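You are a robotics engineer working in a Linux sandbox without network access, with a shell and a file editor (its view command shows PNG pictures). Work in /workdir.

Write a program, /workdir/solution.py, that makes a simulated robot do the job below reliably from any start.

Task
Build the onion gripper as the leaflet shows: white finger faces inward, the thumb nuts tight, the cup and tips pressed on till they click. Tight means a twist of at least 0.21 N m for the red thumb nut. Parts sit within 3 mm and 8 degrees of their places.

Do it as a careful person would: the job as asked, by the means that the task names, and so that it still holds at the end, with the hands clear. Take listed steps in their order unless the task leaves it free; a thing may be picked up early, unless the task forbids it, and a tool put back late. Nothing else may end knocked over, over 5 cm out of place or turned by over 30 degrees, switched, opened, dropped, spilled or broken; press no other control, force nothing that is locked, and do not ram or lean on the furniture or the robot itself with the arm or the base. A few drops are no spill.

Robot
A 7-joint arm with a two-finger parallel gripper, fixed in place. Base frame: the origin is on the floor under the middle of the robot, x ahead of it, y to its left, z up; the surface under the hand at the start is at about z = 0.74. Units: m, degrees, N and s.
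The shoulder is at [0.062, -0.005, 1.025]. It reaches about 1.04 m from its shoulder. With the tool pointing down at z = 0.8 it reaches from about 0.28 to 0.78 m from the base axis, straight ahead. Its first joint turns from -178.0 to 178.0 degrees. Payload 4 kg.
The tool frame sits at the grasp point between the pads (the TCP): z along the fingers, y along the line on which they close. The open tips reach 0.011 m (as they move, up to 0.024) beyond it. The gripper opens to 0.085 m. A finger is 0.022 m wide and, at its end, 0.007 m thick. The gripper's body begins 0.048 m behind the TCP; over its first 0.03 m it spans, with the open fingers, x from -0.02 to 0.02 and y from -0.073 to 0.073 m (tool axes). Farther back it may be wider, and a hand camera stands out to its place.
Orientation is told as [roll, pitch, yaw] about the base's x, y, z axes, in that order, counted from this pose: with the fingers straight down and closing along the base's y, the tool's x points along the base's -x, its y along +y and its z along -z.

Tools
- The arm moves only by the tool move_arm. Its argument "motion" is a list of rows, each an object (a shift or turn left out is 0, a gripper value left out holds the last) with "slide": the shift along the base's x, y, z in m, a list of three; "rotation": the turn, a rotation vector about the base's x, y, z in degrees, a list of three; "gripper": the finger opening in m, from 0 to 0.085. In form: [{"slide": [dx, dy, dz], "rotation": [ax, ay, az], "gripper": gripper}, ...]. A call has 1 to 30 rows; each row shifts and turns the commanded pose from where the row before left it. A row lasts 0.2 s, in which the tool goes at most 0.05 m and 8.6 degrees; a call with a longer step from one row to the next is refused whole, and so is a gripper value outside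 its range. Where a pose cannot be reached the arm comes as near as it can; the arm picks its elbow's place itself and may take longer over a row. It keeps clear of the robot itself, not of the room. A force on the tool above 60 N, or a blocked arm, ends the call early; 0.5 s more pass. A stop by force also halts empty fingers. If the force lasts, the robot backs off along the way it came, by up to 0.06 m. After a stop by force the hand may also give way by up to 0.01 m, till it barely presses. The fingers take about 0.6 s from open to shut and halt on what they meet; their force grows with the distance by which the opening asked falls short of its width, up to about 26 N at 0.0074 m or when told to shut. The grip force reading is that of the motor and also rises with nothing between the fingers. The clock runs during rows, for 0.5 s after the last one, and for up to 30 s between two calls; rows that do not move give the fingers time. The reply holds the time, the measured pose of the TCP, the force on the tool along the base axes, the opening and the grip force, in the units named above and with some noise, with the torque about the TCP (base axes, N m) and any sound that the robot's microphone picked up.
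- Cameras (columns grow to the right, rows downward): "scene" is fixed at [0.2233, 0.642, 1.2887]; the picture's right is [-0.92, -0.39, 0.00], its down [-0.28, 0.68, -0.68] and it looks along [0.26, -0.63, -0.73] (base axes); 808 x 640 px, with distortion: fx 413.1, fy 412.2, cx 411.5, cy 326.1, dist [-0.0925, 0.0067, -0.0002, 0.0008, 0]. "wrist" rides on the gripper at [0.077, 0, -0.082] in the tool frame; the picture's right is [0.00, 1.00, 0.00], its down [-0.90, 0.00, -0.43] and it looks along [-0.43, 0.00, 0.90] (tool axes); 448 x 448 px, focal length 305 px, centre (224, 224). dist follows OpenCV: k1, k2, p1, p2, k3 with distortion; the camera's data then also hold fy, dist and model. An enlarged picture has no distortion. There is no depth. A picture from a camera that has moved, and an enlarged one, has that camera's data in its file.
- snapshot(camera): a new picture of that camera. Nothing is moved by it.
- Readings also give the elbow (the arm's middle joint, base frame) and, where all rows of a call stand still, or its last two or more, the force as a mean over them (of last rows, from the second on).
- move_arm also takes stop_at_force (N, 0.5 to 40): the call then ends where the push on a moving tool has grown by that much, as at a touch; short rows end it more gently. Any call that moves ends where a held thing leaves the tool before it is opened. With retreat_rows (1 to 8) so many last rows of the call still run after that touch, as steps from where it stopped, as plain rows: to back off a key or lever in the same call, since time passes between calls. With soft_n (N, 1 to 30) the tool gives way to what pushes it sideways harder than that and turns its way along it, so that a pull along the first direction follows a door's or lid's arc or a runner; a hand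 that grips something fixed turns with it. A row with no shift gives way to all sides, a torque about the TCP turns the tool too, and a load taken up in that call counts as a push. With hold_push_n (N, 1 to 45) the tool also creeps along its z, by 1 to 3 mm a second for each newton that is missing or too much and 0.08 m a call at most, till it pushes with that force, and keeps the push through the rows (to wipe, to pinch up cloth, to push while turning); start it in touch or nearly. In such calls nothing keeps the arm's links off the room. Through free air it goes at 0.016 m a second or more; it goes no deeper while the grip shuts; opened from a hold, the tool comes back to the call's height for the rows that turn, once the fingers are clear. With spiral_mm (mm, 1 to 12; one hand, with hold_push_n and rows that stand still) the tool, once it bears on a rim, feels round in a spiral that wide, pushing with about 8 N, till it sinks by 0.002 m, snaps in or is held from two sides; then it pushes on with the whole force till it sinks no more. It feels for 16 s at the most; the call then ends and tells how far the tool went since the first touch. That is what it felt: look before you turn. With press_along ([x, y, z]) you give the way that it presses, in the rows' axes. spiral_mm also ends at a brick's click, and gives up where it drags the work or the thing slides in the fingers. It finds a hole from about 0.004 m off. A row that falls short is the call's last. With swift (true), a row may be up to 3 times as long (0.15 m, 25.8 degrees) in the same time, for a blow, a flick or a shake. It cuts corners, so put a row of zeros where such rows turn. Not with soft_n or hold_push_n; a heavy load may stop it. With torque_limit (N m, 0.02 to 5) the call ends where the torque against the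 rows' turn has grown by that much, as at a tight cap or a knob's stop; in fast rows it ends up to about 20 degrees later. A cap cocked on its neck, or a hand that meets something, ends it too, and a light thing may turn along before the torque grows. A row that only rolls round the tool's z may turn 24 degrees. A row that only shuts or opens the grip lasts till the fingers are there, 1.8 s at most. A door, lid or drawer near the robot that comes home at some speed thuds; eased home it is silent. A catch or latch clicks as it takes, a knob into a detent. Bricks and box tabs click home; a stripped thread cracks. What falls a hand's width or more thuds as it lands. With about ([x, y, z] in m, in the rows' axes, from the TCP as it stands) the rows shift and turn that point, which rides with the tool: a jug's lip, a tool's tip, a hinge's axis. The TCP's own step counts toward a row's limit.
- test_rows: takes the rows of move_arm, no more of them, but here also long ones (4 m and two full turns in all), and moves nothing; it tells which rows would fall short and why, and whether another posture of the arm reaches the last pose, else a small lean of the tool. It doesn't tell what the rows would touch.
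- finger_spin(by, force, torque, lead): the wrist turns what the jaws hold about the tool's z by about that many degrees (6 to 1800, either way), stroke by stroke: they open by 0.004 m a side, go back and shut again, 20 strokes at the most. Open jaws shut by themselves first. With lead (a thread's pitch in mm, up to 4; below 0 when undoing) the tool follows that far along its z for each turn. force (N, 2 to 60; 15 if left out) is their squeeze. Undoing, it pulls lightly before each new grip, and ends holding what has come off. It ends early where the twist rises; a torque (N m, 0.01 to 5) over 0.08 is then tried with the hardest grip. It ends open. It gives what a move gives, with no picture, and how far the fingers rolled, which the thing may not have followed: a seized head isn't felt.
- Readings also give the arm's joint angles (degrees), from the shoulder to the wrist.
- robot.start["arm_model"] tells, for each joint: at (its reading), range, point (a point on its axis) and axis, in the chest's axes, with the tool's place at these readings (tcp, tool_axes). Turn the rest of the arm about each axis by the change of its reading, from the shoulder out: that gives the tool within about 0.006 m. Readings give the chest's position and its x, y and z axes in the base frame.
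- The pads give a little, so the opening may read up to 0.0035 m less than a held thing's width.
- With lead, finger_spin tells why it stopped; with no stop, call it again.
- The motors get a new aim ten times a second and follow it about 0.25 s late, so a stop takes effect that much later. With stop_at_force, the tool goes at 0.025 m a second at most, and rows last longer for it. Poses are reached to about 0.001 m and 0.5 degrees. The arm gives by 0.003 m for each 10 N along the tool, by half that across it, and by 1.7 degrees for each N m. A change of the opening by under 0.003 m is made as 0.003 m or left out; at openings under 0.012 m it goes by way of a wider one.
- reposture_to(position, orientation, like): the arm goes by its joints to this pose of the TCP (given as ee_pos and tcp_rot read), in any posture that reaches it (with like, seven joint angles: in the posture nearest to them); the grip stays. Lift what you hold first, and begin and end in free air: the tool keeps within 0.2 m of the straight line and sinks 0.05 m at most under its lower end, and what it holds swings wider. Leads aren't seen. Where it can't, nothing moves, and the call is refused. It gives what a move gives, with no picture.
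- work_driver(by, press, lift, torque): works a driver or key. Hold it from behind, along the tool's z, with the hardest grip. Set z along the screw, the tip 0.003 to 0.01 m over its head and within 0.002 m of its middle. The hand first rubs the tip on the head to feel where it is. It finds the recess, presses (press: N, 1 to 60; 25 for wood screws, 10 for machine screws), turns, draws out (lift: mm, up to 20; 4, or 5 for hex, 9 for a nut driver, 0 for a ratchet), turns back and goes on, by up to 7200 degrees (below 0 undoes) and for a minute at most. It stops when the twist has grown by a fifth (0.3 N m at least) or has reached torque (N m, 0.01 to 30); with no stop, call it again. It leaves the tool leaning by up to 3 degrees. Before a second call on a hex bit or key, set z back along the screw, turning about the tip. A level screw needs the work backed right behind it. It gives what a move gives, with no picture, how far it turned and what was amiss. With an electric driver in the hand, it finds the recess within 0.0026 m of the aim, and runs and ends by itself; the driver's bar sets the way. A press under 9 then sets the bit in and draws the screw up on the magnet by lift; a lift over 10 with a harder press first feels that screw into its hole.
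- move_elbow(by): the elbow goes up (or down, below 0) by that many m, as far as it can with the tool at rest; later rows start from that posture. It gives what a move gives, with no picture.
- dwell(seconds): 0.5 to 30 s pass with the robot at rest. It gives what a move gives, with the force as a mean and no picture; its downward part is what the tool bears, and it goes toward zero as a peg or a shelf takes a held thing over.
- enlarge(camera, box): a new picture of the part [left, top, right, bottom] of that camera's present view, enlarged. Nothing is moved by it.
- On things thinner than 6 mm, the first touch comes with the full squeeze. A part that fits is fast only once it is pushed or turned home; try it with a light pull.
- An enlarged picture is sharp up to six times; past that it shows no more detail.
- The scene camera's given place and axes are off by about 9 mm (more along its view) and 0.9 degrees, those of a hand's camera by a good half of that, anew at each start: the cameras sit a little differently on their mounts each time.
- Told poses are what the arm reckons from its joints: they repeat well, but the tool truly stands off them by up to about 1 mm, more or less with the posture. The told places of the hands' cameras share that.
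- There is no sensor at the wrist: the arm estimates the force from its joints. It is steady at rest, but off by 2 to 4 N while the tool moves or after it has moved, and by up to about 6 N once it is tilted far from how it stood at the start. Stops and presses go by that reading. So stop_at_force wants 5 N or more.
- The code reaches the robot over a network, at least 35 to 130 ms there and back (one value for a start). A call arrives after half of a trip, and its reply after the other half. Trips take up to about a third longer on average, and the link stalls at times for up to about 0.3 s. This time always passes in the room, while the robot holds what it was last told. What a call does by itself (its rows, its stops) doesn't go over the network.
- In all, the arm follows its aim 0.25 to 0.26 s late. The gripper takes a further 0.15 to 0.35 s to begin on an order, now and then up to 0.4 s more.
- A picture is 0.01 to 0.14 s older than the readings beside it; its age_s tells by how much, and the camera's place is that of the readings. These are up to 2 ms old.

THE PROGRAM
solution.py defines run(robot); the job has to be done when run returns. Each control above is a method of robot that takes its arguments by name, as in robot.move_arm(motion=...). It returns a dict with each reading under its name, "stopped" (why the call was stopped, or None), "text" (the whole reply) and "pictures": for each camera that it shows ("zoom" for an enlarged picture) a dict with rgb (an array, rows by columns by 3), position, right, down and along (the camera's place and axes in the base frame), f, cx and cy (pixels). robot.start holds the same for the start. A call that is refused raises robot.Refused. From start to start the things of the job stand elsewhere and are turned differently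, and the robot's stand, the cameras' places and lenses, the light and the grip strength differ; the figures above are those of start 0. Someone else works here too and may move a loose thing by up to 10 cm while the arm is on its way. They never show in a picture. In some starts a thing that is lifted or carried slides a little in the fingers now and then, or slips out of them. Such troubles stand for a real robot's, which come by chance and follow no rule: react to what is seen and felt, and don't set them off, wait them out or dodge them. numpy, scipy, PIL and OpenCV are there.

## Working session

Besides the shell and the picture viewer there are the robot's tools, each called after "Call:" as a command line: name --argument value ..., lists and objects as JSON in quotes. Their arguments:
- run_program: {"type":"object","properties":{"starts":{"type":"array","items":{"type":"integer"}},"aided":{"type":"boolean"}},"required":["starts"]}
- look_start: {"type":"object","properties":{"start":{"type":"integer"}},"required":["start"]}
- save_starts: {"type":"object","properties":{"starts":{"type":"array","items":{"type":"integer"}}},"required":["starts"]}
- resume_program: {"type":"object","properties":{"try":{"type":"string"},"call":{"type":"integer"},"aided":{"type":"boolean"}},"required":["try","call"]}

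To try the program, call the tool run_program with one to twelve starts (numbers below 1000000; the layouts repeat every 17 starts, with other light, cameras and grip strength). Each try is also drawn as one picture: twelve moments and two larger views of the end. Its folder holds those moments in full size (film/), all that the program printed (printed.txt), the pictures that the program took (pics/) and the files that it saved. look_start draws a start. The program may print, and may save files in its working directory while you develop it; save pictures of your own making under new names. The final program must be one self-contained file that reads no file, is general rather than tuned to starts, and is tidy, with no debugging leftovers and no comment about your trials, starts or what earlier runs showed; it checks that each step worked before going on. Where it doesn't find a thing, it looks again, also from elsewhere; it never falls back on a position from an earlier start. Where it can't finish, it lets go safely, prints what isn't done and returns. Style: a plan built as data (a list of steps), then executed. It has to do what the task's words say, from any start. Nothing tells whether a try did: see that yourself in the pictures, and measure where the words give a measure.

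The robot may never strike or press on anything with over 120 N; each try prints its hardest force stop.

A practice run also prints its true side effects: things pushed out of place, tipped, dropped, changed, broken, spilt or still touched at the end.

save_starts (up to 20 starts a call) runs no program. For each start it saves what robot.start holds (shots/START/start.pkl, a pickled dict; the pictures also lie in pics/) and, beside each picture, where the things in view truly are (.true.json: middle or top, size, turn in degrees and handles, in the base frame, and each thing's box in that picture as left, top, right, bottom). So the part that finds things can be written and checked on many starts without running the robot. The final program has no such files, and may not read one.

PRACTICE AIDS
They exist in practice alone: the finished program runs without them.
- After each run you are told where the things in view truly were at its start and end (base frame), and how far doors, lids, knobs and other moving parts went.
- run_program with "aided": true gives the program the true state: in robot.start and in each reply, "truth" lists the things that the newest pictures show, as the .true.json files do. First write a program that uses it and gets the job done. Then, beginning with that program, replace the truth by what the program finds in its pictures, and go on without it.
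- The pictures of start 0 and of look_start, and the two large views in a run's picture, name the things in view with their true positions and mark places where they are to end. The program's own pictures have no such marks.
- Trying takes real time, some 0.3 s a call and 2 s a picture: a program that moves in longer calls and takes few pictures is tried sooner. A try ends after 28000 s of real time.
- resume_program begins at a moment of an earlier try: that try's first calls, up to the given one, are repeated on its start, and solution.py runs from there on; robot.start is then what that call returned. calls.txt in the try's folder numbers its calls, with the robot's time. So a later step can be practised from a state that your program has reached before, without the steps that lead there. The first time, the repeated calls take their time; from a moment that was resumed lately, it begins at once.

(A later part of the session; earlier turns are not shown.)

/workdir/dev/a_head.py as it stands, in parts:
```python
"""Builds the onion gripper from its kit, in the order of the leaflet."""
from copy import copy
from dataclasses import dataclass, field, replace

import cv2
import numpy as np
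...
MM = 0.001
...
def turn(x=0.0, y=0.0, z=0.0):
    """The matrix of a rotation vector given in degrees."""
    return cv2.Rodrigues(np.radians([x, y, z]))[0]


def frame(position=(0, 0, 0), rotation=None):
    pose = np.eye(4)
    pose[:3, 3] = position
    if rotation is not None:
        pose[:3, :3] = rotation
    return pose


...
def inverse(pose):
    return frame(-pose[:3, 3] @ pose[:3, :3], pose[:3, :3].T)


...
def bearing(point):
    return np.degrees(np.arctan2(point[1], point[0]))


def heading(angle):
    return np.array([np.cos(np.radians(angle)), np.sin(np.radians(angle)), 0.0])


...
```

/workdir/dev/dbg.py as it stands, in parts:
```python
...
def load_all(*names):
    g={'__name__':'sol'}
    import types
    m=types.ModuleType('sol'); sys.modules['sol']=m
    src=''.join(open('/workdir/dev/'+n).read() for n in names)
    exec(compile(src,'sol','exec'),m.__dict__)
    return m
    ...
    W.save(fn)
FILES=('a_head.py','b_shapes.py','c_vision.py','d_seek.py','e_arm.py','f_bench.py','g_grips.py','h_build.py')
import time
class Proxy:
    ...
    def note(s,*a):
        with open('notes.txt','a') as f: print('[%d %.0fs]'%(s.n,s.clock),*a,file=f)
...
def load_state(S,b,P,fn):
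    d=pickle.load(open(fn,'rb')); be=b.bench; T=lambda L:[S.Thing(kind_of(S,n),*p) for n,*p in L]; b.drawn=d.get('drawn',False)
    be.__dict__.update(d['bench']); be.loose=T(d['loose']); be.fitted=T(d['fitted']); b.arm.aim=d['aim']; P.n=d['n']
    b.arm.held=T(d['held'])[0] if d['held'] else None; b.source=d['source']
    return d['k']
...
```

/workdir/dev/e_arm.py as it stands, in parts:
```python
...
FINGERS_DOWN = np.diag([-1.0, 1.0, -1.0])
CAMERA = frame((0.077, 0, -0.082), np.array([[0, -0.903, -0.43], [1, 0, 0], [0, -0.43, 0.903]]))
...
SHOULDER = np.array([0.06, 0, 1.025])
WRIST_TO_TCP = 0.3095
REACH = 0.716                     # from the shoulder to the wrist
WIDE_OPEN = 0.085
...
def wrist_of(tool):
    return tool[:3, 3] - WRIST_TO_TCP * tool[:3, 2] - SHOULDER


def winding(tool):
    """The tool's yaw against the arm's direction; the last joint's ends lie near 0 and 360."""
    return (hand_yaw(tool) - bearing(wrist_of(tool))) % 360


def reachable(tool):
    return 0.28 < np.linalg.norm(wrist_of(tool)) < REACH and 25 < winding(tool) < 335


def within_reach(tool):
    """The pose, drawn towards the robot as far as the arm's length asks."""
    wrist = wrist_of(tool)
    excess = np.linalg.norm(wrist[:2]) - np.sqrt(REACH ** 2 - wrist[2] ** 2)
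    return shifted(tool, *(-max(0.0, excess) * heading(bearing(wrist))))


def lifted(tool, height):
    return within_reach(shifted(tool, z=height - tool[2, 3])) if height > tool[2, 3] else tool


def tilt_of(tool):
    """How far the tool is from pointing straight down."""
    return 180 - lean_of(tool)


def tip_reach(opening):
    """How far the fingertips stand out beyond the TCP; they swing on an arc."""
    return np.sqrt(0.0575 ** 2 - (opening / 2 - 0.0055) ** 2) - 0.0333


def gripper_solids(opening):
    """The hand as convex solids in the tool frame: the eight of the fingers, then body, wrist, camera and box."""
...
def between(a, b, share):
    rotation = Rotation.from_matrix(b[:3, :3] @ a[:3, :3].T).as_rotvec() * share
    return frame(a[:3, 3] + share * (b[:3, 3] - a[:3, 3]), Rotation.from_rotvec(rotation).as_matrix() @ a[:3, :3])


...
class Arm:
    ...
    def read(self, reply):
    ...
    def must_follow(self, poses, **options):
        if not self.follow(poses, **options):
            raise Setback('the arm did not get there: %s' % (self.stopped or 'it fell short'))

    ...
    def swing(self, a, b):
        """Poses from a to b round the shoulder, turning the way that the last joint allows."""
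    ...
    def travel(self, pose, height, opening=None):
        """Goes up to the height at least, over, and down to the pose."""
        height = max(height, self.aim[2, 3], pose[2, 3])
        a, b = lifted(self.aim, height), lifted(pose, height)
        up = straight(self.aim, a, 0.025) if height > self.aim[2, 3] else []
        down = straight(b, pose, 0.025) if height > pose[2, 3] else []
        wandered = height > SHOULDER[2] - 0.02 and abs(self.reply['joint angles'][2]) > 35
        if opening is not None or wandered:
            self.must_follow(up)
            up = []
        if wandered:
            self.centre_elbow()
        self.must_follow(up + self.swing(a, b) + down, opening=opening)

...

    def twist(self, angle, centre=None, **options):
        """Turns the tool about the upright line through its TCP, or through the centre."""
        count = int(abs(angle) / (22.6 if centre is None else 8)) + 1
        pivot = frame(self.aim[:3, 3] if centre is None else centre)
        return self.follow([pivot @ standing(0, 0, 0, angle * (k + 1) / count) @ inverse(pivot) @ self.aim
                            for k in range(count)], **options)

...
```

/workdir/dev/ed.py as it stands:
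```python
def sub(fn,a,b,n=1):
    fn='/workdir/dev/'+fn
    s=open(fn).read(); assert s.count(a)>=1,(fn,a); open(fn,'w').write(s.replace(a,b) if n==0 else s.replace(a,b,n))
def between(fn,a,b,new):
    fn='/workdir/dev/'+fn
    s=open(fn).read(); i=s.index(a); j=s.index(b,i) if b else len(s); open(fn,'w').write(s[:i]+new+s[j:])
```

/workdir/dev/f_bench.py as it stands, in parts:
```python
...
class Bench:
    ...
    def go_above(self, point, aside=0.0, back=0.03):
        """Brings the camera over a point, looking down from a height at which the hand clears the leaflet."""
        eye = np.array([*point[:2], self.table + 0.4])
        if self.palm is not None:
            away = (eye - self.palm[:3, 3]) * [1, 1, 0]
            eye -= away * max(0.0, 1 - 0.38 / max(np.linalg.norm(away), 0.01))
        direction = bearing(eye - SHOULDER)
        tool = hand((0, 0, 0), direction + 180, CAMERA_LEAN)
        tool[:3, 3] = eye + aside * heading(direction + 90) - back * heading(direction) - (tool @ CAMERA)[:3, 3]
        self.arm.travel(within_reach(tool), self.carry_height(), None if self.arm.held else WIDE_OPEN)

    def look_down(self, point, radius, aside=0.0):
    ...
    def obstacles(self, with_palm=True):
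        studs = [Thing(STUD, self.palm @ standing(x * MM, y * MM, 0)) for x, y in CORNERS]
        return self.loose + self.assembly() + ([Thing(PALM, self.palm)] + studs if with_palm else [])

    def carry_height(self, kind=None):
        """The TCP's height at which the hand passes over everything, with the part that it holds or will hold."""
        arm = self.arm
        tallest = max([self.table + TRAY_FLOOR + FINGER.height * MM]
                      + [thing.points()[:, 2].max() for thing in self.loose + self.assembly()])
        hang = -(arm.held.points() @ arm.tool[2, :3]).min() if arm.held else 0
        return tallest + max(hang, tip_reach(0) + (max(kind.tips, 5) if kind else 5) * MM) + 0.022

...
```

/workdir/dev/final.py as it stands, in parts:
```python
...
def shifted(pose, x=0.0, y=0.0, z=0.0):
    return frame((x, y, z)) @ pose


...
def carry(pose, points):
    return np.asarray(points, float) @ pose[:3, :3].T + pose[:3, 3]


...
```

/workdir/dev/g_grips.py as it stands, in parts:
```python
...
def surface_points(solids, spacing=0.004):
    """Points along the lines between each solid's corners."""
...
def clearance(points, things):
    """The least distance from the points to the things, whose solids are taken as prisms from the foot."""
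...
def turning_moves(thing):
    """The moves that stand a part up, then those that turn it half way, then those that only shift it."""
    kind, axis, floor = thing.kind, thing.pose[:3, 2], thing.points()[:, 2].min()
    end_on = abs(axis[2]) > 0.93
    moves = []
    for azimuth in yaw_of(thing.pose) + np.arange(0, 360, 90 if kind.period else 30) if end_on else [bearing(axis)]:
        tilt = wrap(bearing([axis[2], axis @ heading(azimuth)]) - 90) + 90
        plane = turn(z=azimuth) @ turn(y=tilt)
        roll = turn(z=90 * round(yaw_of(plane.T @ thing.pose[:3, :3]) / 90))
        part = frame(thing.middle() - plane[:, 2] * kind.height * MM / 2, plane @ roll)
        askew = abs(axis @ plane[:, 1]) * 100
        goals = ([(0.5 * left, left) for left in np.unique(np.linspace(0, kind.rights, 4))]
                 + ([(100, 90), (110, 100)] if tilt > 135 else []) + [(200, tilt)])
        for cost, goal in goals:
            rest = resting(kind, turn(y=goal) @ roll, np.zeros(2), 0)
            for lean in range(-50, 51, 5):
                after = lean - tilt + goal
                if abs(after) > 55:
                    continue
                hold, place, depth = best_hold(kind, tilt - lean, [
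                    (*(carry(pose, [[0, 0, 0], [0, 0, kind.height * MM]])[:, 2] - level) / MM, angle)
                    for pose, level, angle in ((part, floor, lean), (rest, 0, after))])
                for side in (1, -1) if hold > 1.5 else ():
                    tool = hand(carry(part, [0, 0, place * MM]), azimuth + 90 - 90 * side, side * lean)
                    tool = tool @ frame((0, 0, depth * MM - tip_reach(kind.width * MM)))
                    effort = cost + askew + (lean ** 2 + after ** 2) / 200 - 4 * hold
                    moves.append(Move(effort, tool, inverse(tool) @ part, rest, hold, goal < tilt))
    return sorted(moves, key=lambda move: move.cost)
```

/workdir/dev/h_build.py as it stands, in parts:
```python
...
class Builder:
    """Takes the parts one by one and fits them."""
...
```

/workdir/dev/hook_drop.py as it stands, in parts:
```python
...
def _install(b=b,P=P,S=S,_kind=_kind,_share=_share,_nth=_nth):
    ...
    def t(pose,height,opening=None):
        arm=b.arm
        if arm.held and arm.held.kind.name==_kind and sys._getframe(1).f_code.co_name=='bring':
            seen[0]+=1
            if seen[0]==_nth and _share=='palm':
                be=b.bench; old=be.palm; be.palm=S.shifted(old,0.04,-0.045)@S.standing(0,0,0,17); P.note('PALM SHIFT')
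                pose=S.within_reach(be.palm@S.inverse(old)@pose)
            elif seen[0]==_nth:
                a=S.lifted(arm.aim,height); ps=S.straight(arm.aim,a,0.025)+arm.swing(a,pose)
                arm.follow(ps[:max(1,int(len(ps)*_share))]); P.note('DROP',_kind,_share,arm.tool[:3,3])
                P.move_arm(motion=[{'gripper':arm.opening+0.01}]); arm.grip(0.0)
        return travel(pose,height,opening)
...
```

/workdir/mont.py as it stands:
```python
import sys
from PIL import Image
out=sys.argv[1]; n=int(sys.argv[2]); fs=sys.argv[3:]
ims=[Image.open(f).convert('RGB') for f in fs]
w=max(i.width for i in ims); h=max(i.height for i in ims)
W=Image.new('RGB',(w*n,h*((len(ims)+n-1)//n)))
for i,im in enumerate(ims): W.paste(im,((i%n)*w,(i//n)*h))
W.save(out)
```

```bash
cd /workdir; grep -E "move_arm|repost" runs/041_start48/trace.txt | awk '$1>=336 && $1<=374' | sed 's/move_arm//; s/{[^}]*}//' | cut -c1-150; ls runs/041_start49/pics | grep png | tail -12 | tr '\n' ' '
```

```text
336 reposture_to 0  [0.5254, 0.0845, 1.0329] [0.0, 25.9, -175.8] [-0.3, 1.3, -0.8] 0.0849 [14.3, 7.2, 2.0, 107.4, 5.1, 39.9, -11.3] 
337  4  [0.5334, -0.0164, 1.0333] [0.1, 25.4, -175.8] [-1.8, -0.6, -0.4] 0.0851 [0.0, 7.4, 5.2, 106.8, -7.0, 40.8, 13.5] 
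340  15  [0.3397, -0.4179, 1.0337] [-0.1, 25.4, 117.9] [0.5, 0.0, -0.5] 0.0851 [-25.7, 12.1, 35.1, 102.9, -8.3, 42.0, 1.5] 
342 reposture_to 0  [0.3394, -0.4182, 1.0333] [0.0, 25.4, 118.0] [-0.5, 0.8, 0.6] 0.0849 [-52.1, 11.2, 2.8, 102.1, 3.8, 41.6, -9.5] 
343  5  [0.2513, -0.4642, 1.0339] [0.0, 25.3, 118.0] [0.4, -1.6, 1.8] 0.0851 [-65.9, 11.1, 4.7, 102.2, -6.7, 41.9, 12.3] 
346  19  [0.6916, -0.0726, 1.0328] [-0.3, 25.5, 168.6] [0.6, 1.0, -0.2] 0.0849 [-11.8, 28.9, -10.2, 76.7, 10.3, 49.7, -12.3] 
348  1  [0.6915, -0.0729, 1.0331] [-0.3, 25.6, 168.6] [0.6, 0.8, -0.2] 0.0851 [-11.9, 28.8, -10.2, 76.7, 10.3, 49.7, -12.3] 
349  4  [0.6714, -0.1707, 1.0338] [-0.4, 25.6, 168.6] [0.6, 0.2, 0.7] 0.0851 [-24.7, 28.9, -12.5, 76.8, 5.2, 49.4, 1.3] 
352  10  [0.5462, -0.4335, 1.0335] [-0.2, 25.4, 134.1] [1.2, 1.9, 0.8] 0.0851 [-41.8, 30.5, -1.5, 73.1, 3.7, 51.1, -6.9] 
354  5  [0.4738, -0.5024, 1.0332] [0.1, 25.4, 134.1] [1.0, -0.2, 3.1] 0.0851 [-53.8, 30.6, -3.4, 73.2, -0.6, 51.0, 5.7] 
357  1  [0.474, -0.5023, 1.0333] [0.1, 25.4, 134.1] [0.8, -0.2, 3.2] 0.0851 [-53.8, 30.6, -3.4, 73.2, -0.6, 51.0, 5.6] 
358  11  [0.2403, -0.2335, 1.0332] [0.1, 25.9, 118.0] [0.6, -0.9, -0.7] 0.0849 [-71.8, -18.9, -17.8, 128.6, -2.8, 43.8, -6.8] 
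360  1  [0.2399, -0.2336, 1.0332] [0.1, 25.6, 118.0] [0.8, -0.9, -0.6] 0.0849 [-71.8, -18.7, -17.8, 128.4, -2.8, 44.1, -6.8] 
361  4  [0.1508, -0.2803, 1.0328] [-0.1, 25.7, 118.0] [1.0, 0.8, 0.4] 0.0851 [-72.9, -18.1, 5.3, 129.2, -7.7, 44.3, 20.6] 
363  1  [0.1512, -0.2803, 1.033] [0.1, 25.7, 118.0] [1.1, 1.0, 0.2] 0.0851 [-73.0, -18.1, 4.9, 129.1, -7.4, 44.3, 20.2] 
364  13  [0.2925, 0.093, 1.033] [0.2, 25.3, -170.0] [0.7, 1.5, 1.2] 0.0851 [-59.5, -44.1, -31.9, 131.3, -40.4, 71.0, 49.5] 
366  1  [0.2925, 0.0929, 1.033] [0.1, 25.3, -170.1] [0.9, 1.5, 0.9] 0.0851 [-59.5, -44.1, -31.9, 131.3, -40.5, 71.0, 49.5] 
367  4  [0.3101, -0.0052, 1.0333] [0.0, 25.4, -169.6] [0.1, 1.7, 0.2] 0.0849 [-79.2, -33.2, -28.5, 131.5, -40.4, 70.8, 75.0] 
371  16  [0.6947, -0.2872, 1.0327] [0.2, 25.7, 151.5] [-1.0, 0.3, -1.4] 0.0849 [-175.5, -60.0, -87.5, 60.7, -77.4, 84.0, 30.8] 
373  1  [0.6946, -0.2871, 1.0329] [0.2, 25.7, 151.5] [-0.9, 0.4, -1.3] 0.0849 [-175.4, -59.9, -87.5, 60.8, -77.4, 84.0, 30.9] 
781_zoom.png 784_zoom.png 787_zoom.png 789_zoom.png 797_zoom.png 808_zoom.png 810_zoom.png 812_zoom.png 815_zoom.png 817_zoom.png 820_zoom.png 828_zoom.png 
```

View /workdir/runs/041_start48/film.png

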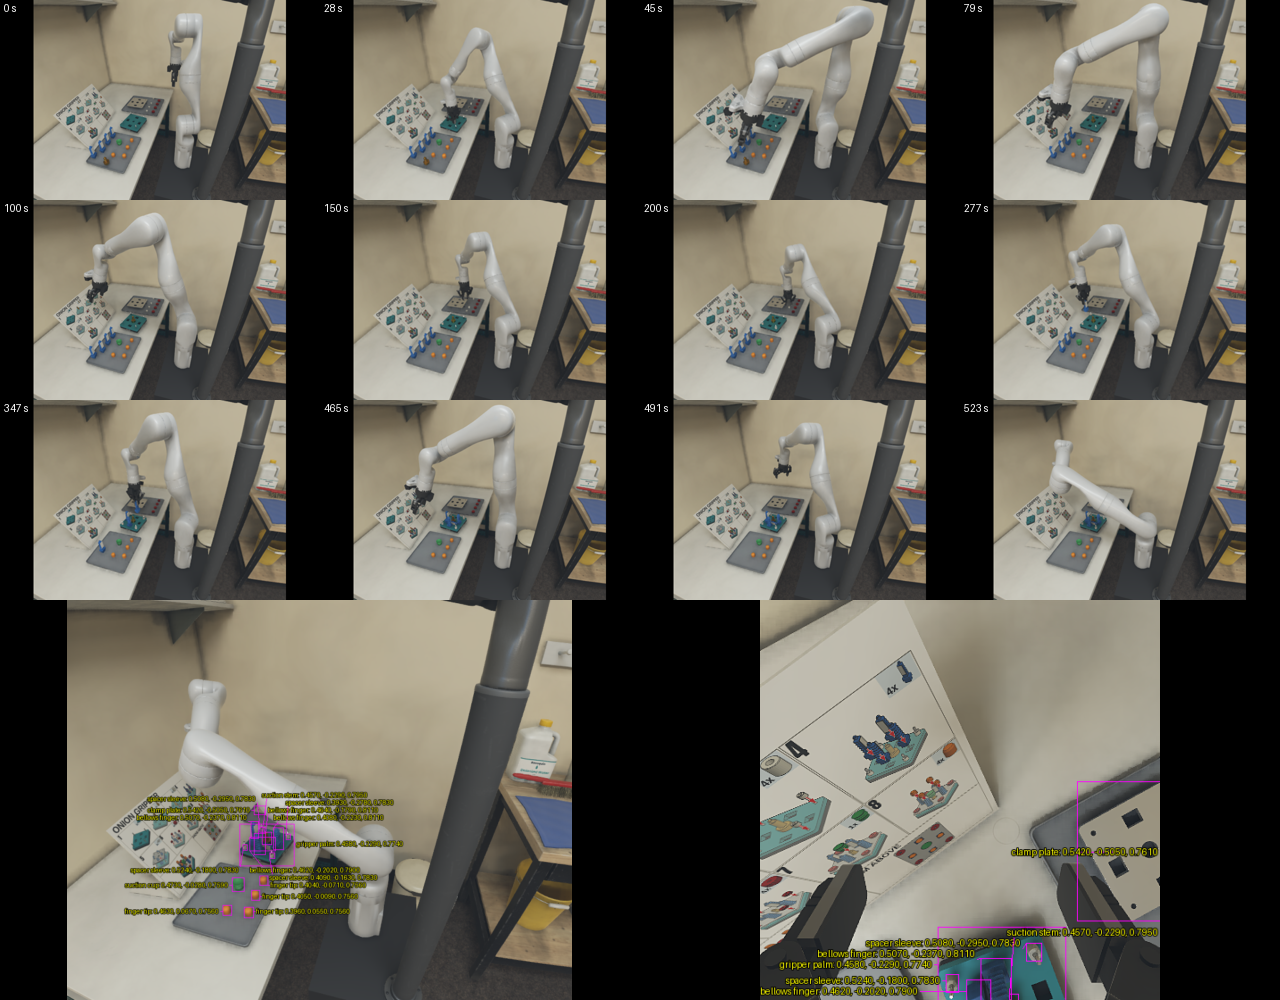

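```bash
cd /workdir; for f in runs/0*/notes.txt; do if grep -q "slipped out" $f && ! grep -q DROP $f; then echo $f; grep -B3 "slipped out" $f | cut -c1-130; fi; done 2>/dev/null | head -70; for f in runs/041*/notes.txt; do echo $f $(grep -c DROP $f) $(grep -c "slipped out" $f) $(grep DROP $f); done; grep -l "slipped" runs/032*/printed.txt
```

```text
runs/021_start2/notes.txt
[30 43s] watch C stem [292.8 538.7 745.6] 0.0 single [-0.  -0.1 -0. ] 0.96
[36 48s] gripped stem 0.0156 41.3 lean 0.3
[37 48s] held stem [ 0.29 -0.23 -0.    0.   -0.    0.  ] 0.94 0.0156
[39 52s] SETBACK stem the stem slipped out of the hand tool [0.321 0.526 0.923]
runs/025_start3/notes.txt
[280 342s] watch B plate [810.1  94.7 759.4] 44.4 single [ 0.1  0.1 -0. ] 1.0
[284 347s] gripped plate 0.0632 23.0 lean 3.2
[285 347s] held plate [ 2.46 -1.58 -0.44  0.05  0.03 -0.35] 1.0 0.0632
[287 353s] SETBACK plate on the plate slipped out of the hand [0.544 0.263 0.908]
runs/027_start22/notes.txt
[314 364s] watch B plate [774.5 131.5 758.7] 44.9 single [-0.  -0.1  0.1] 0.99
[317 368s] gripped plate 0.0628 23.6 lean 0.3
[318 368s] held plate [ 0.29  0.59  0.15  0.05 -0.    0.08] 1.0 0.0628
[320 372s] SETBACK plate on the plate slipped out of the hand [0.685 0.198 0.908]
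runs/039_start0/notes.txt
[646 1154s] stand up stem [0.367 0.462 0.758] lean 105 cost 172.0 hold 7.0 tool 0 184 -> [0.322 0.428 0.766] 105 0 182
[649 1158s] refit [-0.1 -0.   0.2]
[652 1163s] gripped stem 0.0151 25.3 lean 0.1
[654 1167s] SETBACK stem in the stem slipped out of the hand [0.358 0.449 0.927]
--
[1189 2110s] stand up stem [0.376 0.463 0.757] lean 105 cost 172.0 hold 7.0 tool 0 185 -> [0.301 0.377 0.766] 105 0 182
[1193 2115s] refit [-0.  -0.2  0.6]
[1197 2120s] gripped stem 0.0151 26.1 lean 0.2
[1199 2124s] SETBACK stem in the stem slipped out of the hand [0.384 0.477 0.922]
runs/041_start39/notes.txt 1 1 [42 61s] DROP stem 0.3 [0.3852 0.5307 0.9034]
runs/041_start40/notes.txt 1 1 [386 445s] DROP nut 0.8 [0.4873 0.1912 0.9095]
runs/041_start41/notes.txt 1 1 [416 468s] DROP cup 0.3 [0.4168 0.365 0.8641]
runs/041_start42/notes.txt 0 0
runs/041_start44/notes.txt 1 1 [179 205s] DROP finger 0.2 [0.5 0.3199 0.8853]
runs/041_start45/notes.txt 0 0
runs/041_start46/notes.txt 1 1 [472 620s] DROP cup 0.3 [0.3846 0.4768 0.8642]
runs/041_start47/notes.txt 1 1 [429 473s] DROP cup 0.3 [0.3052 0.4229 0.863 ]
runs/041_start48/notes.txt 1 1 [286 378s] DROP finger 0.8 [ 0.5062 -0.1865 0.9666]
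runs/041_start49/notes.txt 1 1 [559 708s] DROP tip 0.85 [0.56 0.2474 0.925 ]
runs/041_start50/notes.txt 1 1 [118 152s] DROP sleeve 0.85 [0.6115 0.3943 0.8892]
runs/041_start9/notes.txt 1 1 [180 220s] DROP sleeve 0.1 [0.6665 0.0673 0.8071]
```

```bash
cd /workdir; sed -n 126,150p runs/041_start48/notes.txt | cut -c1-140; p=runs/041_start49/pics; python3 mont.py pics/a.png 3 $p/815_zoom.png $p/817_zoom.png $p/828_zoom.png
```

```text
[286 378s] DROP finger 0.8 [ 0.5062 -0.1865  0.9666]
[287 379s] SOUND heard thud
[288 380s] SETBACK finger 4 in the finger slipped out of the hand [ 0.506 -0.187  0.966]
[288 380s] STATE setback288.pkl call 288
[292 384s] palm near [ 0.4596 -0.2295  0.7399] -8.3 1.0
[293 384s] confirm finger [0. 0. 0.] -0.0 0.0
[300 392s] confirm finger [-1.34  0.22  8.22] -0.1 0.18
[302 396s] centred [-69.6, 8.2, -11.5, 106.2, -11.9, 42.7, 30.2] [-59.   8.   0. 108.   0.  45.  24.]
[307 402s] guess finger 0.84 [ 0.516 -0.202  0.76 ]
[315 417s] studied finger [ 463.6 -201.6  790.5] lean 93 176 0.42
[315 417s] guess finger 0.54 [ 0.451 -0.281  0.744]
[323 435s] studied finger [ 451.2 -284.8  809.4] lean 0 0 0.27
[323 435s] guess finger 0.04 [ 0.493 -0.217  0.744]
[326 447s] centred [-70.3, 8.5, -12.3, 105.8, -11.5, 43.0, 30.1] [-59.  10.   0. 108.   0.  47.  24.]
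[331 453s] looked for finger [ 0.472 -0.181] ['tip', 'cup', 'tip', 'tip', 'nut', 'nut', 'nut', 'nut', 'plate', 'tip']
[336 463s] centred [14.3, 7.2, 2.0, 107.4, 5.1, 39.9, -11.3] [ 13.  10.   0. 106.   0.  41.  -8.]
[338 464s] looked for finger [0.594 0.039] ['tip', 'tip', 'tip', 'tip', 'cup', 'nut', 'nut', 'nut', 'nut', 'plate']
[342 473s] centred [-52.1, 11.2, 2.8, 102.1, 3.8, 41.6, -9.5] [-54.  12.   0. 103.   0.  42.  -8.]
[344 474s] looked for finger [ 0.326 -0.498] ['nut', 'nut', 'nut', 'nut', 'plate', 'tip', 'tip', 'tip', 'tip', 'cup']
[350 484s] looked for finger [ 0.744 -0.134] ['nut', 'nut', 'nut', 'nut', 'plate', 'tip', 'tip', 'tip', 'tip', 'cup']
[355 490s] looked for finger [ 0.555 -0.514] ['nut', 'nut', 'nut', 'nut', 'plate', 'tip', 'tip', 'tip', 'tip', 'cup']
[362 499s] looked for finger [ 0.226 -0.313] ['nut', 'nut', 'nut', 'nut', 'plate', 'tip', 'tip', 'tip', 'tip', 'cup']
[368 507s] looked for finger [0.365 0.055] ['tip', 'tip', 'tip', 'cup', 'nut', 'nut', 'nut', 'nut', 'plate']
[374 516s] SETBACK finger 4 in it found no way there; nothing moved [ 0.695 -0.287  1.033]
[374 516s] STATE setback374.pkl call 374
```

View /workdir/pics/a.png

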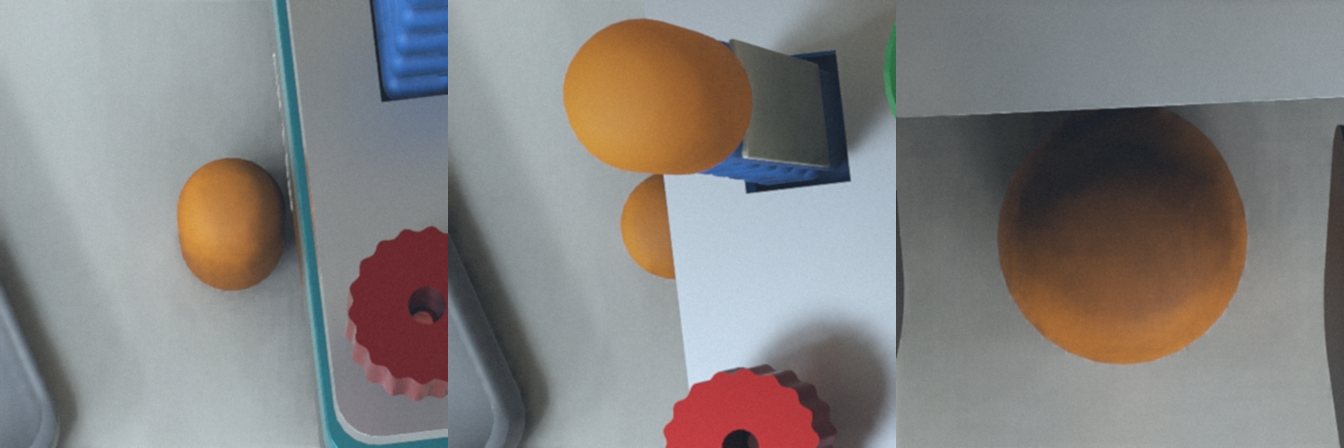

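```bash
cd /workdir; grep -E "move_arm" runs/041_start49/trace.txt | awk '($1>=619 && $1<=626) || ($1>=652 && $1<=656) || ($1>=744 && $1<=748)' | sed 's/move_arm//; s/{[^}]*}//' | cut -c1-170; cat > dev/t25.py <<'E'
import sys; sys.path.insert(0,'/workdir/dev')
from dbg import *
S=load_all(*FILES)
from sol import *
S.note=print
class R:
    start=pickle.load(open('/workdir/shots/0/start.pkl','rb')); Refused=Exception
class P: pass
b=Builder(R); load_state(S,b,P,'/workdir/runs/041_start49/setback624.pkl')
be=b.bench; tool=b.arm.aim
for dz in (0,-0.01,-0.02):
  t=shifted(tool,z=dz)
  for k,sol in enumerate(gripper_solids(0.037)):
    pts=carry(t,surface_points([sol],0.002))
    c=sorted((round(clearance(pts,[o])/MM,1),o.kind.name) for o in be.obstacles())[0]
    if c[0]<8: print(dz,k,c)
E
python3 dev/t25.py
```

```text
619  1  [0.5409, 0.242, 0.7909] [0.0, 29.9, 119.8] [0.2, 1.1, 4.5] 0.0377 [52.3, 52.7, 17.0, 83.9, 20.1, 52.6, -114.7] 
620  1  [0.5412, 0.2421, 0.7908] [-0.1, 29.9, 119.8] [-0.1, 1.3, 5.8] 0.0377 [52.4, 52.7, 17.0, 83.9, 20.1, 52.6, -114.8] 
621  1  [0.5409, 0.2417, 0.7908] [0.0, 30.0, 120.4] [0.1, 2.0, 6.9] 0.0377 [52.4, 52.6, 17.0, 84.2, 20.4, 52.2, -114.5] 
622  1  [0.5417, 0.2421, 0.7906] [0.0, 30.1, 120.2] [0.7, 1.9, 7.6] 0.0377 [52.4, 52.8, 17.0, 84.0, 20.3, 52.4, -114.6] 
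623  1  [0.5411, 0.2418, 0.7908] [0.0, 30.1, 120.0] [0.5, 1.8, 8.2] 0.0377 [52.5, 52.8, 17.1, 84.0, 20.3, 52.5, -114.8] 
624  6  [0.5437, 0.2436, 0.7897] [-1.0, 30.4, 119.5] [-1.4, 0.9, 2.7] 0.0377 [53.1, 52.9, 17.7, 84.2, 20.4, 51.6, -115.5] stopped in row 4: the force on the tool changed 
625  9  [0.5442, 0.243, 0.9541] [-1.0, 30.3, 119.5] [1.8, 4.1, -0.6] 0.0377 [52.9, 39.5, 18.2, 75.9, 19.7, 70.9, -105.8] 
626  4  [0.5433, 0.2434, 1.033] [-1.0, 30.3, 119.5] [0.7, 1.3, 0.0] 0.0377 [52.7, 35.8, 18.6, 67.5, 19.6, 81.9, -100.8] 
652  1  [0.5404, 0.2425, 0.7889] [0.3, 30.3, 120.1] [-2.1, 8.5, -0.9] 0.0377 [60.6, 55.6, 31.9, 84.1, 5.1, 50.8, -103.3] 
653  1  [0.5404, 0.2423, 0.7889] [-0.1, 30.0, 120.3] [-3.5, 7.3, -0.1] 0.0377 [60.6, 55.2, 31.8, 84.8, 5.1, 49.9, -103.0] 
654  1  [0.5404, 0.2423, 0.7889] [-0.1, 30.0, 120.3] [-3.5, 7.5, -0.1] 0.0377 [60.6, 55.2, 31.8, 84.8, 5.1, 49.9, -103.0] 
655  6  [0.5417, 0.2432, 0.7839] [-0.6, 30.1, 120.2] [-2.4, 1.7, -0.8] 0.0377 [60.8, 55.7, 31.9, 85.0, 5.1, 48.9, -103.4] stopped in row 4: the force on the tool changed 
656  9  [0.5426, 0.2426, 0.9542] [-0.7, 30.1, 120.2] [1.7, 2.9, 0.8] 0.0377 [61.7, 41.6, 34.8, 76.8, 8.4, 68.8, -96.8] 
744  1  [0.5406, 0.2425, 0.789] [0.0, 30.0, 119.9] [-1.2, 5.2, -0.1] 0.0377 [66.5, 58.8, 43.9, 84.7, -8.7, 50.7, -92.6] 
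745  1  [0.5406, 0.2425, 0.789] [-0.1, 30.0, 119.9] [-1.2, 5.2, 0.0] 0.0377 [66.5, 58.8, 43.9, 84.7, -8.7, 50.6, -92.6] 
746  1  [0.5406, 0.2424, 0.7891] [0.0, 29.9, 120.0] [-1.4, 6.0, -1.5] 0.0377 [66.4, 58.8, 43.9, 84.7, -8.7, 50.7, -92.5] 
747  6  [0.5409, 0.2431, 0.7805] [-0.3, 30.1, 119.9] [-0.3, 2.6, -0.3] 0.0372 [66.5, 59.6, 43.6, 85.0, -9.0, 49.5, -92.9] stopped in row 5: the force on the tool changed 
748  9  [0.5413, 0.2423, 0.9547] [-0.4, 30.1, 119.8] [2.8, 1.2, 0.7] 0.0377 [68.2, 45.1, 48.8, 76.8, -2.3, 69.1, -88.7] 
0 0 (np.float64(0.6), 'palm')
0 1 (np.float64(4.7), 'palm')
0 4 (np.float64(0.2), 'palm')
0 5 (np.float64(2.7), 'palm')
-0.01 0 (np.float64(0.6), 'palm')
-0.01 1 (np.float64(4.7), 'palm')
-0.01 4 (np.float64(-1.5), 'palm')
-0.01 5 (np.float64(2.0), 'palm')
-0.02 0 (np.float64(0.6), 'palm')
-0.02 1 (np.float64(4.7), 'palm')
-0.02 4 (np.float64(-1.5), 'palm')
-0.02 5 (np.float64(2.0), 'palm')
-0.02 10 (np.float64(1.7), 'tip')
```

```bash
cd /workdir; python3 - <<'E'
import sys; sys.path.insert(0,'/workdir/dev')
from ed import *
between('e_arm.py','        wandered = height','    def twist(','''        first, _, third, *_ = self.reply['joint angles']
        wandered = height > SHOULDER[2] - 0.02 and max(abs(first - bearing(wrist_of(self.tool))), abs(third)) > 35
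        if opening is not None or wandered:
            self.must_follow(up)
            up = []
        if wandered:
            self.centre_elbow()
        self.must_follow(up + self.swing(a, b) + down, opening=opening)

    def centre_elbow(self):
        """Brings the elbow back over the arm's line, so that the first joint keeps its room to turn."""
        _, shoulder, _, elbow, _, wrist, _ = self.reply['joint angles']
        like = [bearing(wrist_of(self.tool)), abs(shoulder), 0, elbow, 0, wrist, winding(self.tool) - 180]
        with suppress(self.robot.Refused):
            self.read(self.robot.reposture_to(position=self.reply['ee_pos'], orientation=self.reply['tcp_rot'], like=like))
            self.aim = self.tool.copy()
        note('centred', self.reply['joint angles'], np.round(like))

''')
sub('a_head.py','from copy import copy\n','from contextlib import suppress\nfrom copy import copy\n')
sub('f_bench.py','''        self.arm.travel(within_reach(tool), self.carry_height(), None if self.arm.held else WIDE_OPEN)
''','''        foot, cramped = frame((*eye[:2], self.table)), max(0.0, 0.35 - wrist_of(tool) @ heading(direction))
        tool = foot @ frame(rotation=turn(*min(100 * cramped, 25) * heading(direction + 90))) @ inverse(foot) @ tool
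        self.arm.travel(within_reach(tool), self.carry_height(), None if self.arm.held else WIDE_OPEN)
''')
sub('f_bench.py','''        """Brings the camera over a point, looking down from a height at which the hand clears the leaflet."""
''','''        """Brings the camera over a point, looking down from a height at which the hand clears the leaflet.

        Near the robot it looks at a slant from farther out, so that the arm need not fold up.
        """
''')
sub('g_grips.py',"np.unique(np.linspace(0, kind.rights, 4))]","np.unique(np.linspace(0, kind.rights, 4)) if left < abs(tilt) - 10]")
sub('g_grips.py','''                for side in (1, -1) if hold > 1.5 else ():
''','''                for side, off_centre in product((1, -1), (0, 5, -5) if end_on else [0]) if hold > 1.5 else ():
''')
sub('g_grips.py',"frame((0, 0, depth * MM - tip_reach(kind.width * MM)))","frame((off_centre * MM, 0, depth * MM - tip_reach(kind.width * MM)))")
sub('g_grips.py',"effort = cost + askew + (lean","effort = cost + askew + abs(off_centre) + (lean")
sub('a_head.py','from dataclasses import dataclass, field, replace\n','from dataclasses import dataclass, field, replace\nfrom itertools import product\n')
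E
sed -n '/^def turning_moves/,$p' dev/g_grips.py
cat > dev/t26.py <<'E'
import sys; sys.path.insert(0,'/workdir/dev')
from dbg import *
S=load_all(*FILES)
from sol import *
S.note=print
class R:
    start=pickle.load(open('/workdir/shots/0/start.pkl','rb')); Refused=Exception
b=Builder(R); be=b.bench
def tr(tool,*a): print(np.round(tool[:3,3],3),round(tilt_of(tool),1),'wrist',round(np.linalg.norm(wrist_of(tool)[:2]),3),'eye',np.round((tool@CAMERA)[:3,3],3), 'looks at', np.round(((tool@CAMERA)[:3,3]-(tool@CAMERA)[:3,2]*((tool@CAMERA)[2,3]-0.74)/(tool@CAMERA)[2,2]),3))
b.arm.travel=tr
for x in (0.3,0.4,0.5,0.6,0.7):
    for aside,back in ((0.05,0.03),(0,0.14)): print(x,aside,back,end=' '); be.go_above([x,0],aside,back)
E
python3 dev/t26.py
```

```text
def turning_moves(thing):
    """The moves that stand a part up, then those that turn it half way, then those that only shift it."""
    kind, axis, floor = thing.kind, thing.pose[:3, 2], thing.points()[:, 2].min()
    end_on = abs(axis[2]) > 0.93
    moves = []
    for azimuth in yaw_of(thing.pose) + np.arange(0, 360, 90 if kind.period else 30) if end_on else [bearing(axis)]:
        tilt = wrap(bearing([axis[2], axis @ heading(azimuth)]) - 90) + 90
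        plane = turn(z=azimuth) @ turn(y=tilt)
        roll = turn(z=90 * round(yaw_of(plane.T @ thing.pose[:3, :3]) / 90))
        part = frame(thing.middle() - plane[:, 2] * kind.height * MM / 2, plane @ roll)
        askew = abs(axis @ plane[:, 1]) * 100
        goals = ([(0.5 * left, left) for left in np.unique(np.linspace(0, kind.rights, 4)) if left < abs(tilt) - 10]
                 + ([(100, 90), (110, 100)] if tilt > 135 else []) + [(200, tilt)])
        for cost, goal in goals:
            rest = resting(kind, turn(y=goal) @ roll, np.zeros(2), 0)
            for lean in range(-50, 51, 5):
                after = lean - tilt + goal
                if abs(after) > 55:
                    continue
                hold, place, depth = best_hold(kind, tilt - lean, [
                    (*(carry(pose, [[0, 0, 0], [0, 0, kind.height * MM]])[:, 2] - level) / MM, angle)
                    for pose, level, angle in ((part, floor, lean), (rest, 0, after))])
                for side, off_centre in product((1, -1), (0, 5, -5) if end_on else [0]) if hold > 1.5 else ():
                    tool = hand(carry(part, [0, 0, place * MM]), azimuth + 90 - 90 * side, side * lean)
                    tool = tool @ frame((off_centre * MM, 0, depth * MM - tip_reach(kind.width * MM)))
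                    effort = cost + askew + abs(off_centre) + (lean ** 2 + after ** 2) / 200 - 4 * hold
                    moves.append(Move(effort, tool, inverse(tool) @ part, rest, hold, goal < tilt))
    return sorted(moves, key=lambda move: move.cost)
0.3 0.05 0.03 [0.366 0.05  1.033] 0.5 wrist 0.307 eye [0.442 0.05  1.115] looks at [0.267 0.05  0.74 ]
0.3 0 0.14 [ 0.266 -0.     1.079] 0.5 wrist 0.203 eye [ 0.342 -0.     1.162] looks at [0.146 0.    0.74 ]
0.4 0.05 0.03 [0.444 0.05  1.037] 4.8 wrist 0.361 eye [0.514 0.05  1.125] looks at [0.368 0.05  0.74 ]
0.4 0 0.14 [ 0.366 -0.     1.079] 0.5 wrist 0.303 eye [ 0.442 -0.     1.162] looks at [0.246 0.    0.74 ]
0.5 0.05 0.03 [0.492 0.05  1.04 ] 14.8 wrist 0.356 eye [0.545 0.05  1.139] looks at [0.47 0.05 0.74]
0.5 0 0.14 [ 0.447 -0.     1.077] 3.8 wrist 0.366 eye [ 0.518 -0.     1.163] looks at [0.35 0.   0.74]
0.6 0.05 0.03 [0.54  0.05  1.034] 24.8 wrist 0.354 eye [0.575 0.05  1.14 ] looks at [0.57 0.05 0.74]
0.6 0 0.14 [0.489 0.    1.062] 13.8 wrist 0.355 eye [ 0.544 -0.     1.16 ] looks at [0.457 0.    0.74 ]
0.7 0.05 0.03 [0.636 0.05  1.033] 25.5 wrist 0.445 eye [0.67 0.05 1.14] looks at [0.67 0.05 0.74]
0.7 0 0.14 [0.535 0.    1.038] 23.8 wrist 0.35 eye [ 0.572 -0.     1.144] looks at [ 0.56 -0.    0.74]
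```

```bash
cd /workdir; python3 - <<'E'
import sys; sys.path.insert(0,'/workdir/dev')
from ed import *
sub('g_grips.py',"if left < abs(tilt) - 10]","if left <= abs(tilt)]")
E
echo "{'state':'/workdir/runs/041_start49/setback624.pkl','recover':1}" > dev/cfg.txt
```

```text
(no output)
```

Call:
resume_program --try "041_start49" --call 624

```text
start 49: the program ran to its end; ended at 1015 s after 106 calls; force stops 0; side effects: none; picture: runs/042_start49/film.png
truly, at the start (base frame, m): gripper palm middle [0.605, 0.169, 0.774], turned -147.0 degrees; bellows finger middle [0.386, 0.403, 0.791], turned 148.0 degrees; bellows finger middle [0.484, 0.5, 0.791], turned -40.0 degrees; bellows finger middle [0.532, 0.46, 0.791], turned -40.0 degrees; bellows finger middle [0.579, 0.421, 0.791], turned -40.0 degrees; spacer sleeve middle [0.728, 0.075, 0.751], turned -45.0 degrees; spacer sleeve middle [0.772, 0.031, 0.751], turned -45.0 degrees; spacer sleeve middle [0.796, -0.006, 0.751], turned -92.0 degrees; spacer sleeve middle [0.837, -0.049, 0.751], turned -116.0 degrees; suction stem middle [0.443, 0.432, 0.775], turned -125.0 degrees; clamp plate middle [0.882, 0.097, 0.761], turned -45.0 degrees; red thumb nut middle [0.687, 0.034, 0.752], turned -45.0 degrees; finger tip middle [0.435, 0.54, 0.756], turned -129.0 degrees; red thumb nut middle [0.731, -0.01, 0.752], turned -45.0 degrees; finger tip middle [0.399, 0.507, 0.756], turned 0.0 degrees; red thumb nut middle [0.775, -0.054, 0.752], turned -45.0 degrees
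truly, at the end (base frame, m): gripper palm middle [0.605, 0.169, 0.774], turned -147.0 degrees; bellows finger middle [0.578, 0.211, 0.811], turned 33.0 degrees; bellows finger middle [0.648, 0.196, 0.811], turned -57.0 degrees; bellows finger middle [0.564, 0.142, 0.811], turned 123.0 degrees; bellows finger middle [0.633, 0.128, 0.811], turned -147.0 degrees; suction stem middle [0.604, 0.169, 0.795], turned -152.0 degrees; clamp plate middle [0.606, 0.169, 0.793], turned 33.0 degrees; red thumb nut middle [0.588, 0.089, 0.81], turned 33.0 degrees; finger tip middle [0.633, 0.128, 0.862], turned 18.0 degrees; red thumb nut middle [0.622, 0.25, 0.81], turned 33.0 degrees; finger tip middle [0.578, 0.211, 0.862], turned -28.0 degrees; red thumb nut middle [0.525, 0.186, 0.81], turned -57.0 degrees; finger tip middle [0.648, 0.196, 0.862], turned -141.0 degrees; red thumb nut middle [0.685, 0.152, 0.81], turned 108.0 degrees; finger tip middle [0.564, 0.142, 0.862], turned -126.0 degrees; suction cup middle [0.604, 0.169, 0.833], turned -96.0 degrees
tip 4 on: the arm did not get there: it fell short
real 144 cpu 49
```

```bash
cd /workdir; cut -c1-150 runs/042_start49/notes.txt | head -24; n=$(grep SETBACK runs/042_start49/notes.txt | head -1 | tr -d '[' | cut -d' ' -f1); grep -E "move_arm|repos" runs/042_start49/trace.txt | awk -v n=$n '$1>=n-8 && $1<=n+4' | sed 's/move_arm//; s/{[^}]*}//' | cut -c1-170
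```

```text
[624 0s] STATE state28.pkl call 624
[624 0s] ===== tip 4 on
[624 0s] STATE setback624.pkl call 624
[630 834s] guess tip 0.77 [0.544 0.236 0.744]
[637 844s] studied tip [545.  234.4 752.5] lean 0 0 0.73
[640 852s] stand up tip [0.545 0.234 0.753] lean 0 cost -8.9 hold 5.7 tool 30 257 -> [0.485 0.334 0.744] 0 30 162
[647 871s] refit [-0.  -0.1  0.4]
[654 879s] gripped tip 0.0228 44.7 lean 29.8
[656 885s] SETBACK tip 4 on the arm did not get there: it fell short [0.481 0.326 0.944]
[656 885s] STATE setback656.pkl call 656
[666 904s] guess tip 0.74 [0.544 0.236 0.744]
[673 914s] studied tip [546.  234.9 752.5] lean 0 0 0.77
[676 924s] stand up tip [0.546 0.235 0.753] lean 0 cost -8.9 hold 5.7 tool 30 257 -> [0.486 0.335 0.744] 0 30 208
[682 944s] refit [-0.1 -0.1  0.2]
[685 948s] gripped tip 0.0223 45.2 lean 29.9
[695 968s] guess tip 0.94 [0.486 0.335 0.744]
[702 977s] studied tip [486.4 335.2 756.7] lean 0 0 0.99
[705 984s] watch A tip [486.2 335.  744.7] 0.0 single [-0.4 -0.3 -1.7] 1.0
[708 990s] watch B tip [486.1 334.8 744.5] 0.0 single [-0.2 -0.3 -0.4] 1.0
[710 993s] watch C tip [486.1 334.8 744.4] 0.0 single [-0.2 -0.  -0.2] 0.81
[712 995s] gripped tip 0.0228 44.9 lean 0.1
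[713 995s] held tip [-0.18  0.05 -0.    0.    0.    0.  ] 0.97 0.0228
[716 1000s] palm [ 0.92 -0.13  1.  ] 0.47 0.98
[719 1002s] held tip [ 0.08  0.02 -0.02 -0.    0.    0.  ] 0.96 0.0228
648  1  [0.5388, 0.2444, 0.7895] [0.0, -29.8, -60.1] [-0.8, 3.8, -1.9] 0.0377 [37.5, 52.8, -9.9, 83.2, 43.1, 61.0, 48.6] 
649  1  [0.5384, 0.2459, 0.7899] [0.0, -29.8, -60.1] [-0.6, 4.3, -0.9] 0.0377 [37.7, 52.8, -9.9, 83.1, 43.0, 61.1, 48.6] 
650  1  [0.5386, 0.2445, 0.7886] [0.0, -29.8, -60.1] [-0.3, 2.3, -0.6] 0.0377 [37.6, 52.9, -9.9, 83.2, 43.1, 60.9, 48.6] 
651  1  [0.5396, 0.2452, 0.7899] [-0.1, -30.3, -60.0] [-1.2, 2.9, -2.0] 0.0377 [37.9, 53.1, -9.7, 82.8, 43.2, 61.5, 48.6] 
652  1  [0.5381, 0.2452, 0.7892] [-0.1, -30.3, -60.0] [0.6, 2.9, -0.8] 0.0377 [38.0, 53.1, -9.7, 83.0, 43.2, 61.4, 48.4] 
653  6  [0.5388, 0.2456, 0.7665] [0.0, -29.8, -60.1] [0.2, 1.3, -0.7] 0.0377 [38.0, 55.2, -9.3, 83.2, 43.9, 59.0, 47.0] 
654  1  [0.5387, 0.2456, 0.7664] [0.0, -29.8, -60.1] [0.3, 1.5, -0.7] 0.0228 [38.0, 55.2, -9.3, 83.2, 43.9, 59.0, 47.0] 
655  6  [0.5382, 0.2454, 0.8071] [0.0, -29.8, -60.2] [2.0, 0.5, 0.3] 0.0228 [37.4, 51.2, -10.4, 82.9, 42.4, 62.7, 49.8] 
656  23  [0.4806, 0.3263, 0.9443] [0.1, -30.0, -132.9] [1.8, 0.4, 0.6] 0.0228 [40.7, 61.8, 3.6, 30.2, 1.6, 117.7, 9.4] 
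657  17  [0.5394, 0.2457, 0.7862] [-0.2, -29.8, -59.4] [0.5, 1.3, 0.5] 0.0228 [41.4, 52.6, -3.0, 83.3, 37.8, 58.0, 52.6] 
658  18  [0.5394, 0.2458, 0.7667] [-0.3, -29.8, -59.5] [2.0, 0.9, 1.3] 0.0228 [41.6, 54.6, -2.7, 83.4, 38.3, 56.3, 51.3] stopped in row 14: the force on the tool changed 
659  1  [0.5395, 0.2458, 0.7667] [-0.3, -29.7, -59.5] [2.2, 0.9, 0.8] 0.0372 [41.6, 54.6, -2.7, 83.3, 38.3, 56.3, 51.3] 
660  4  [0.5392, 0.2458, 0.7965] [-0.1, -29.6, -59.9] [1.6, 1.8, 0.9] 0.0372 [41.2, 51.6, -3.4, 83.1, 37.5, 59.1, 53.0] 
```

```bash
cd /workdir; python3 - <<'E'
import sys; sys.path.insert(0,'/workdir/dev')
from ed import *
sub('e_arm.py','''def reachable(tool):
    return 0.28 < np.linalg.norm(wrist_of(tool)) < REACH and 25 < winding(tool) < 335
''','''def wrist_bend(tool):
    """The angle between the forearm and the tool, with the elbow up."""
    wrist = wrist_of(tool)
    span = np.linalg.norm(wrist)
    pitch = np.arcsin(wrist[2] / span) - np.arccos((FOREARM ** 2 + span ** 2 - UPPER_ARM ** 2) / (2 * FOREARM * span))
    forearm = heading(bearing(wrist)) * np.cos(pitch) + [0, 0, np.sin(pitch)]
    return np.degrees(np.arccos(forearm @ tool[:3, 2]))


def reachable(tool, height=0.0):
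    """Whether the arm can work at the pose, and come down to it from that height."""
    return (all(0.28 < np.linalg.norm(wrist_of(pose)) < REACH for pose in (tool, shifted(tool, z=0.035)))
            and 25 < winding(tool) < 335 and wrist_bend(lifted(tool, height)) < 114)
''')
sub('e_arm.py',"WRIST_TO_TCP = 0.3095\n","UPPER_ARM, FOREARM, WRIST_TO_TCP = 0.4208, 0.3143, 0.3095\n")
E
grep -n "reachable" dev/[f-h]_*.py
cat > dev/t27.py <<'E'
import sys,re,glob; sys.path.insert(0,'/workdir/dev')
from dbg import *
S=load_all(*FILES)
from sol import *
out=[]
for f in glob.glob('/workdir/runs/04[12]*/trace.txt'):
  for l in open(f):
    if 'move_arm' not in l: continue
    m=re.findall(r'\[([^\]]*)\]',l.split('}')[1]); p,r,_,j=[eval('['+x+']') for x in m[:4]]
    t=frame(p,Rotation.from_euler('xyz',r,degrees=True).as_matrix()@FINGERS_DOWN)
    if j[5]>95: out.append((j[5],wrist_bend(t),j[2],tilt_of(t)))
out=np.array(sorted(out)); print(len(out)); print(np.round(out[-12:],1)); print(np.percentile(out[:,0]-out[:,1],[0,10,50,90,100]))
E
python3 dev/t27.py
```

```text
dev/g_grips.py:64:    if not (reachable(tool) and reachable(shifted(tool, z=0.035))):
dev/h_build.py:176:        if any(reachable(shifted(plate.pose @ plate_grip(yaw, 0, 4), z=0.035)) for yaw in range(0, 360, 90)):
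dev/h_build.py:247:            if not (reachable(tool) and reachable(shifted(tool, z=0.035)) and 60 < winding(tool) < 300
dev/h_build.py:460:                run = run + 1 if reachable(tool) and clearance(carry(tool, points), others) > 0.001 else 0
16
[[ 9.880e+01  1.064e+02  5.090e+01  5.280e+01]
 [ 9.910e+01  9.800e+01  2.500e+01  2.000e-01]
 [ 9.940e+01  9.920e+01 -2.200e+01  1.190e+01]
 [ 9.940e+01  9.920e+01 -2.200e+01  1.190e+01]
 [ 9.960e+01  9.950e+01 -2.180e+01  1.180e+01]
 [ 1.007e+02  1.005e+02  2.700e+00  4.000e-01]
 [ 1.011e+02  1.007e+02  1.220e+01  3.000e-01]
 [ 1.012e+02  1.011e+02  6.100e+00  1.000e-01]
 [ 1.015e+02  1.012e+02  1.540e+01  3.000e-01]
 [ 1.069e+02  1.070e+02 -1.000e-01  2.980e+01]
 [ 1.095e+02  1.090e+02  1.400e+01  1.000e+01]
 [ 1.177e+02  1.178e+02  3.600e+00  3.000e+01]]
[-7.57972739 -0.09333243  0.16730614  0.55872107  1.14986675]
```

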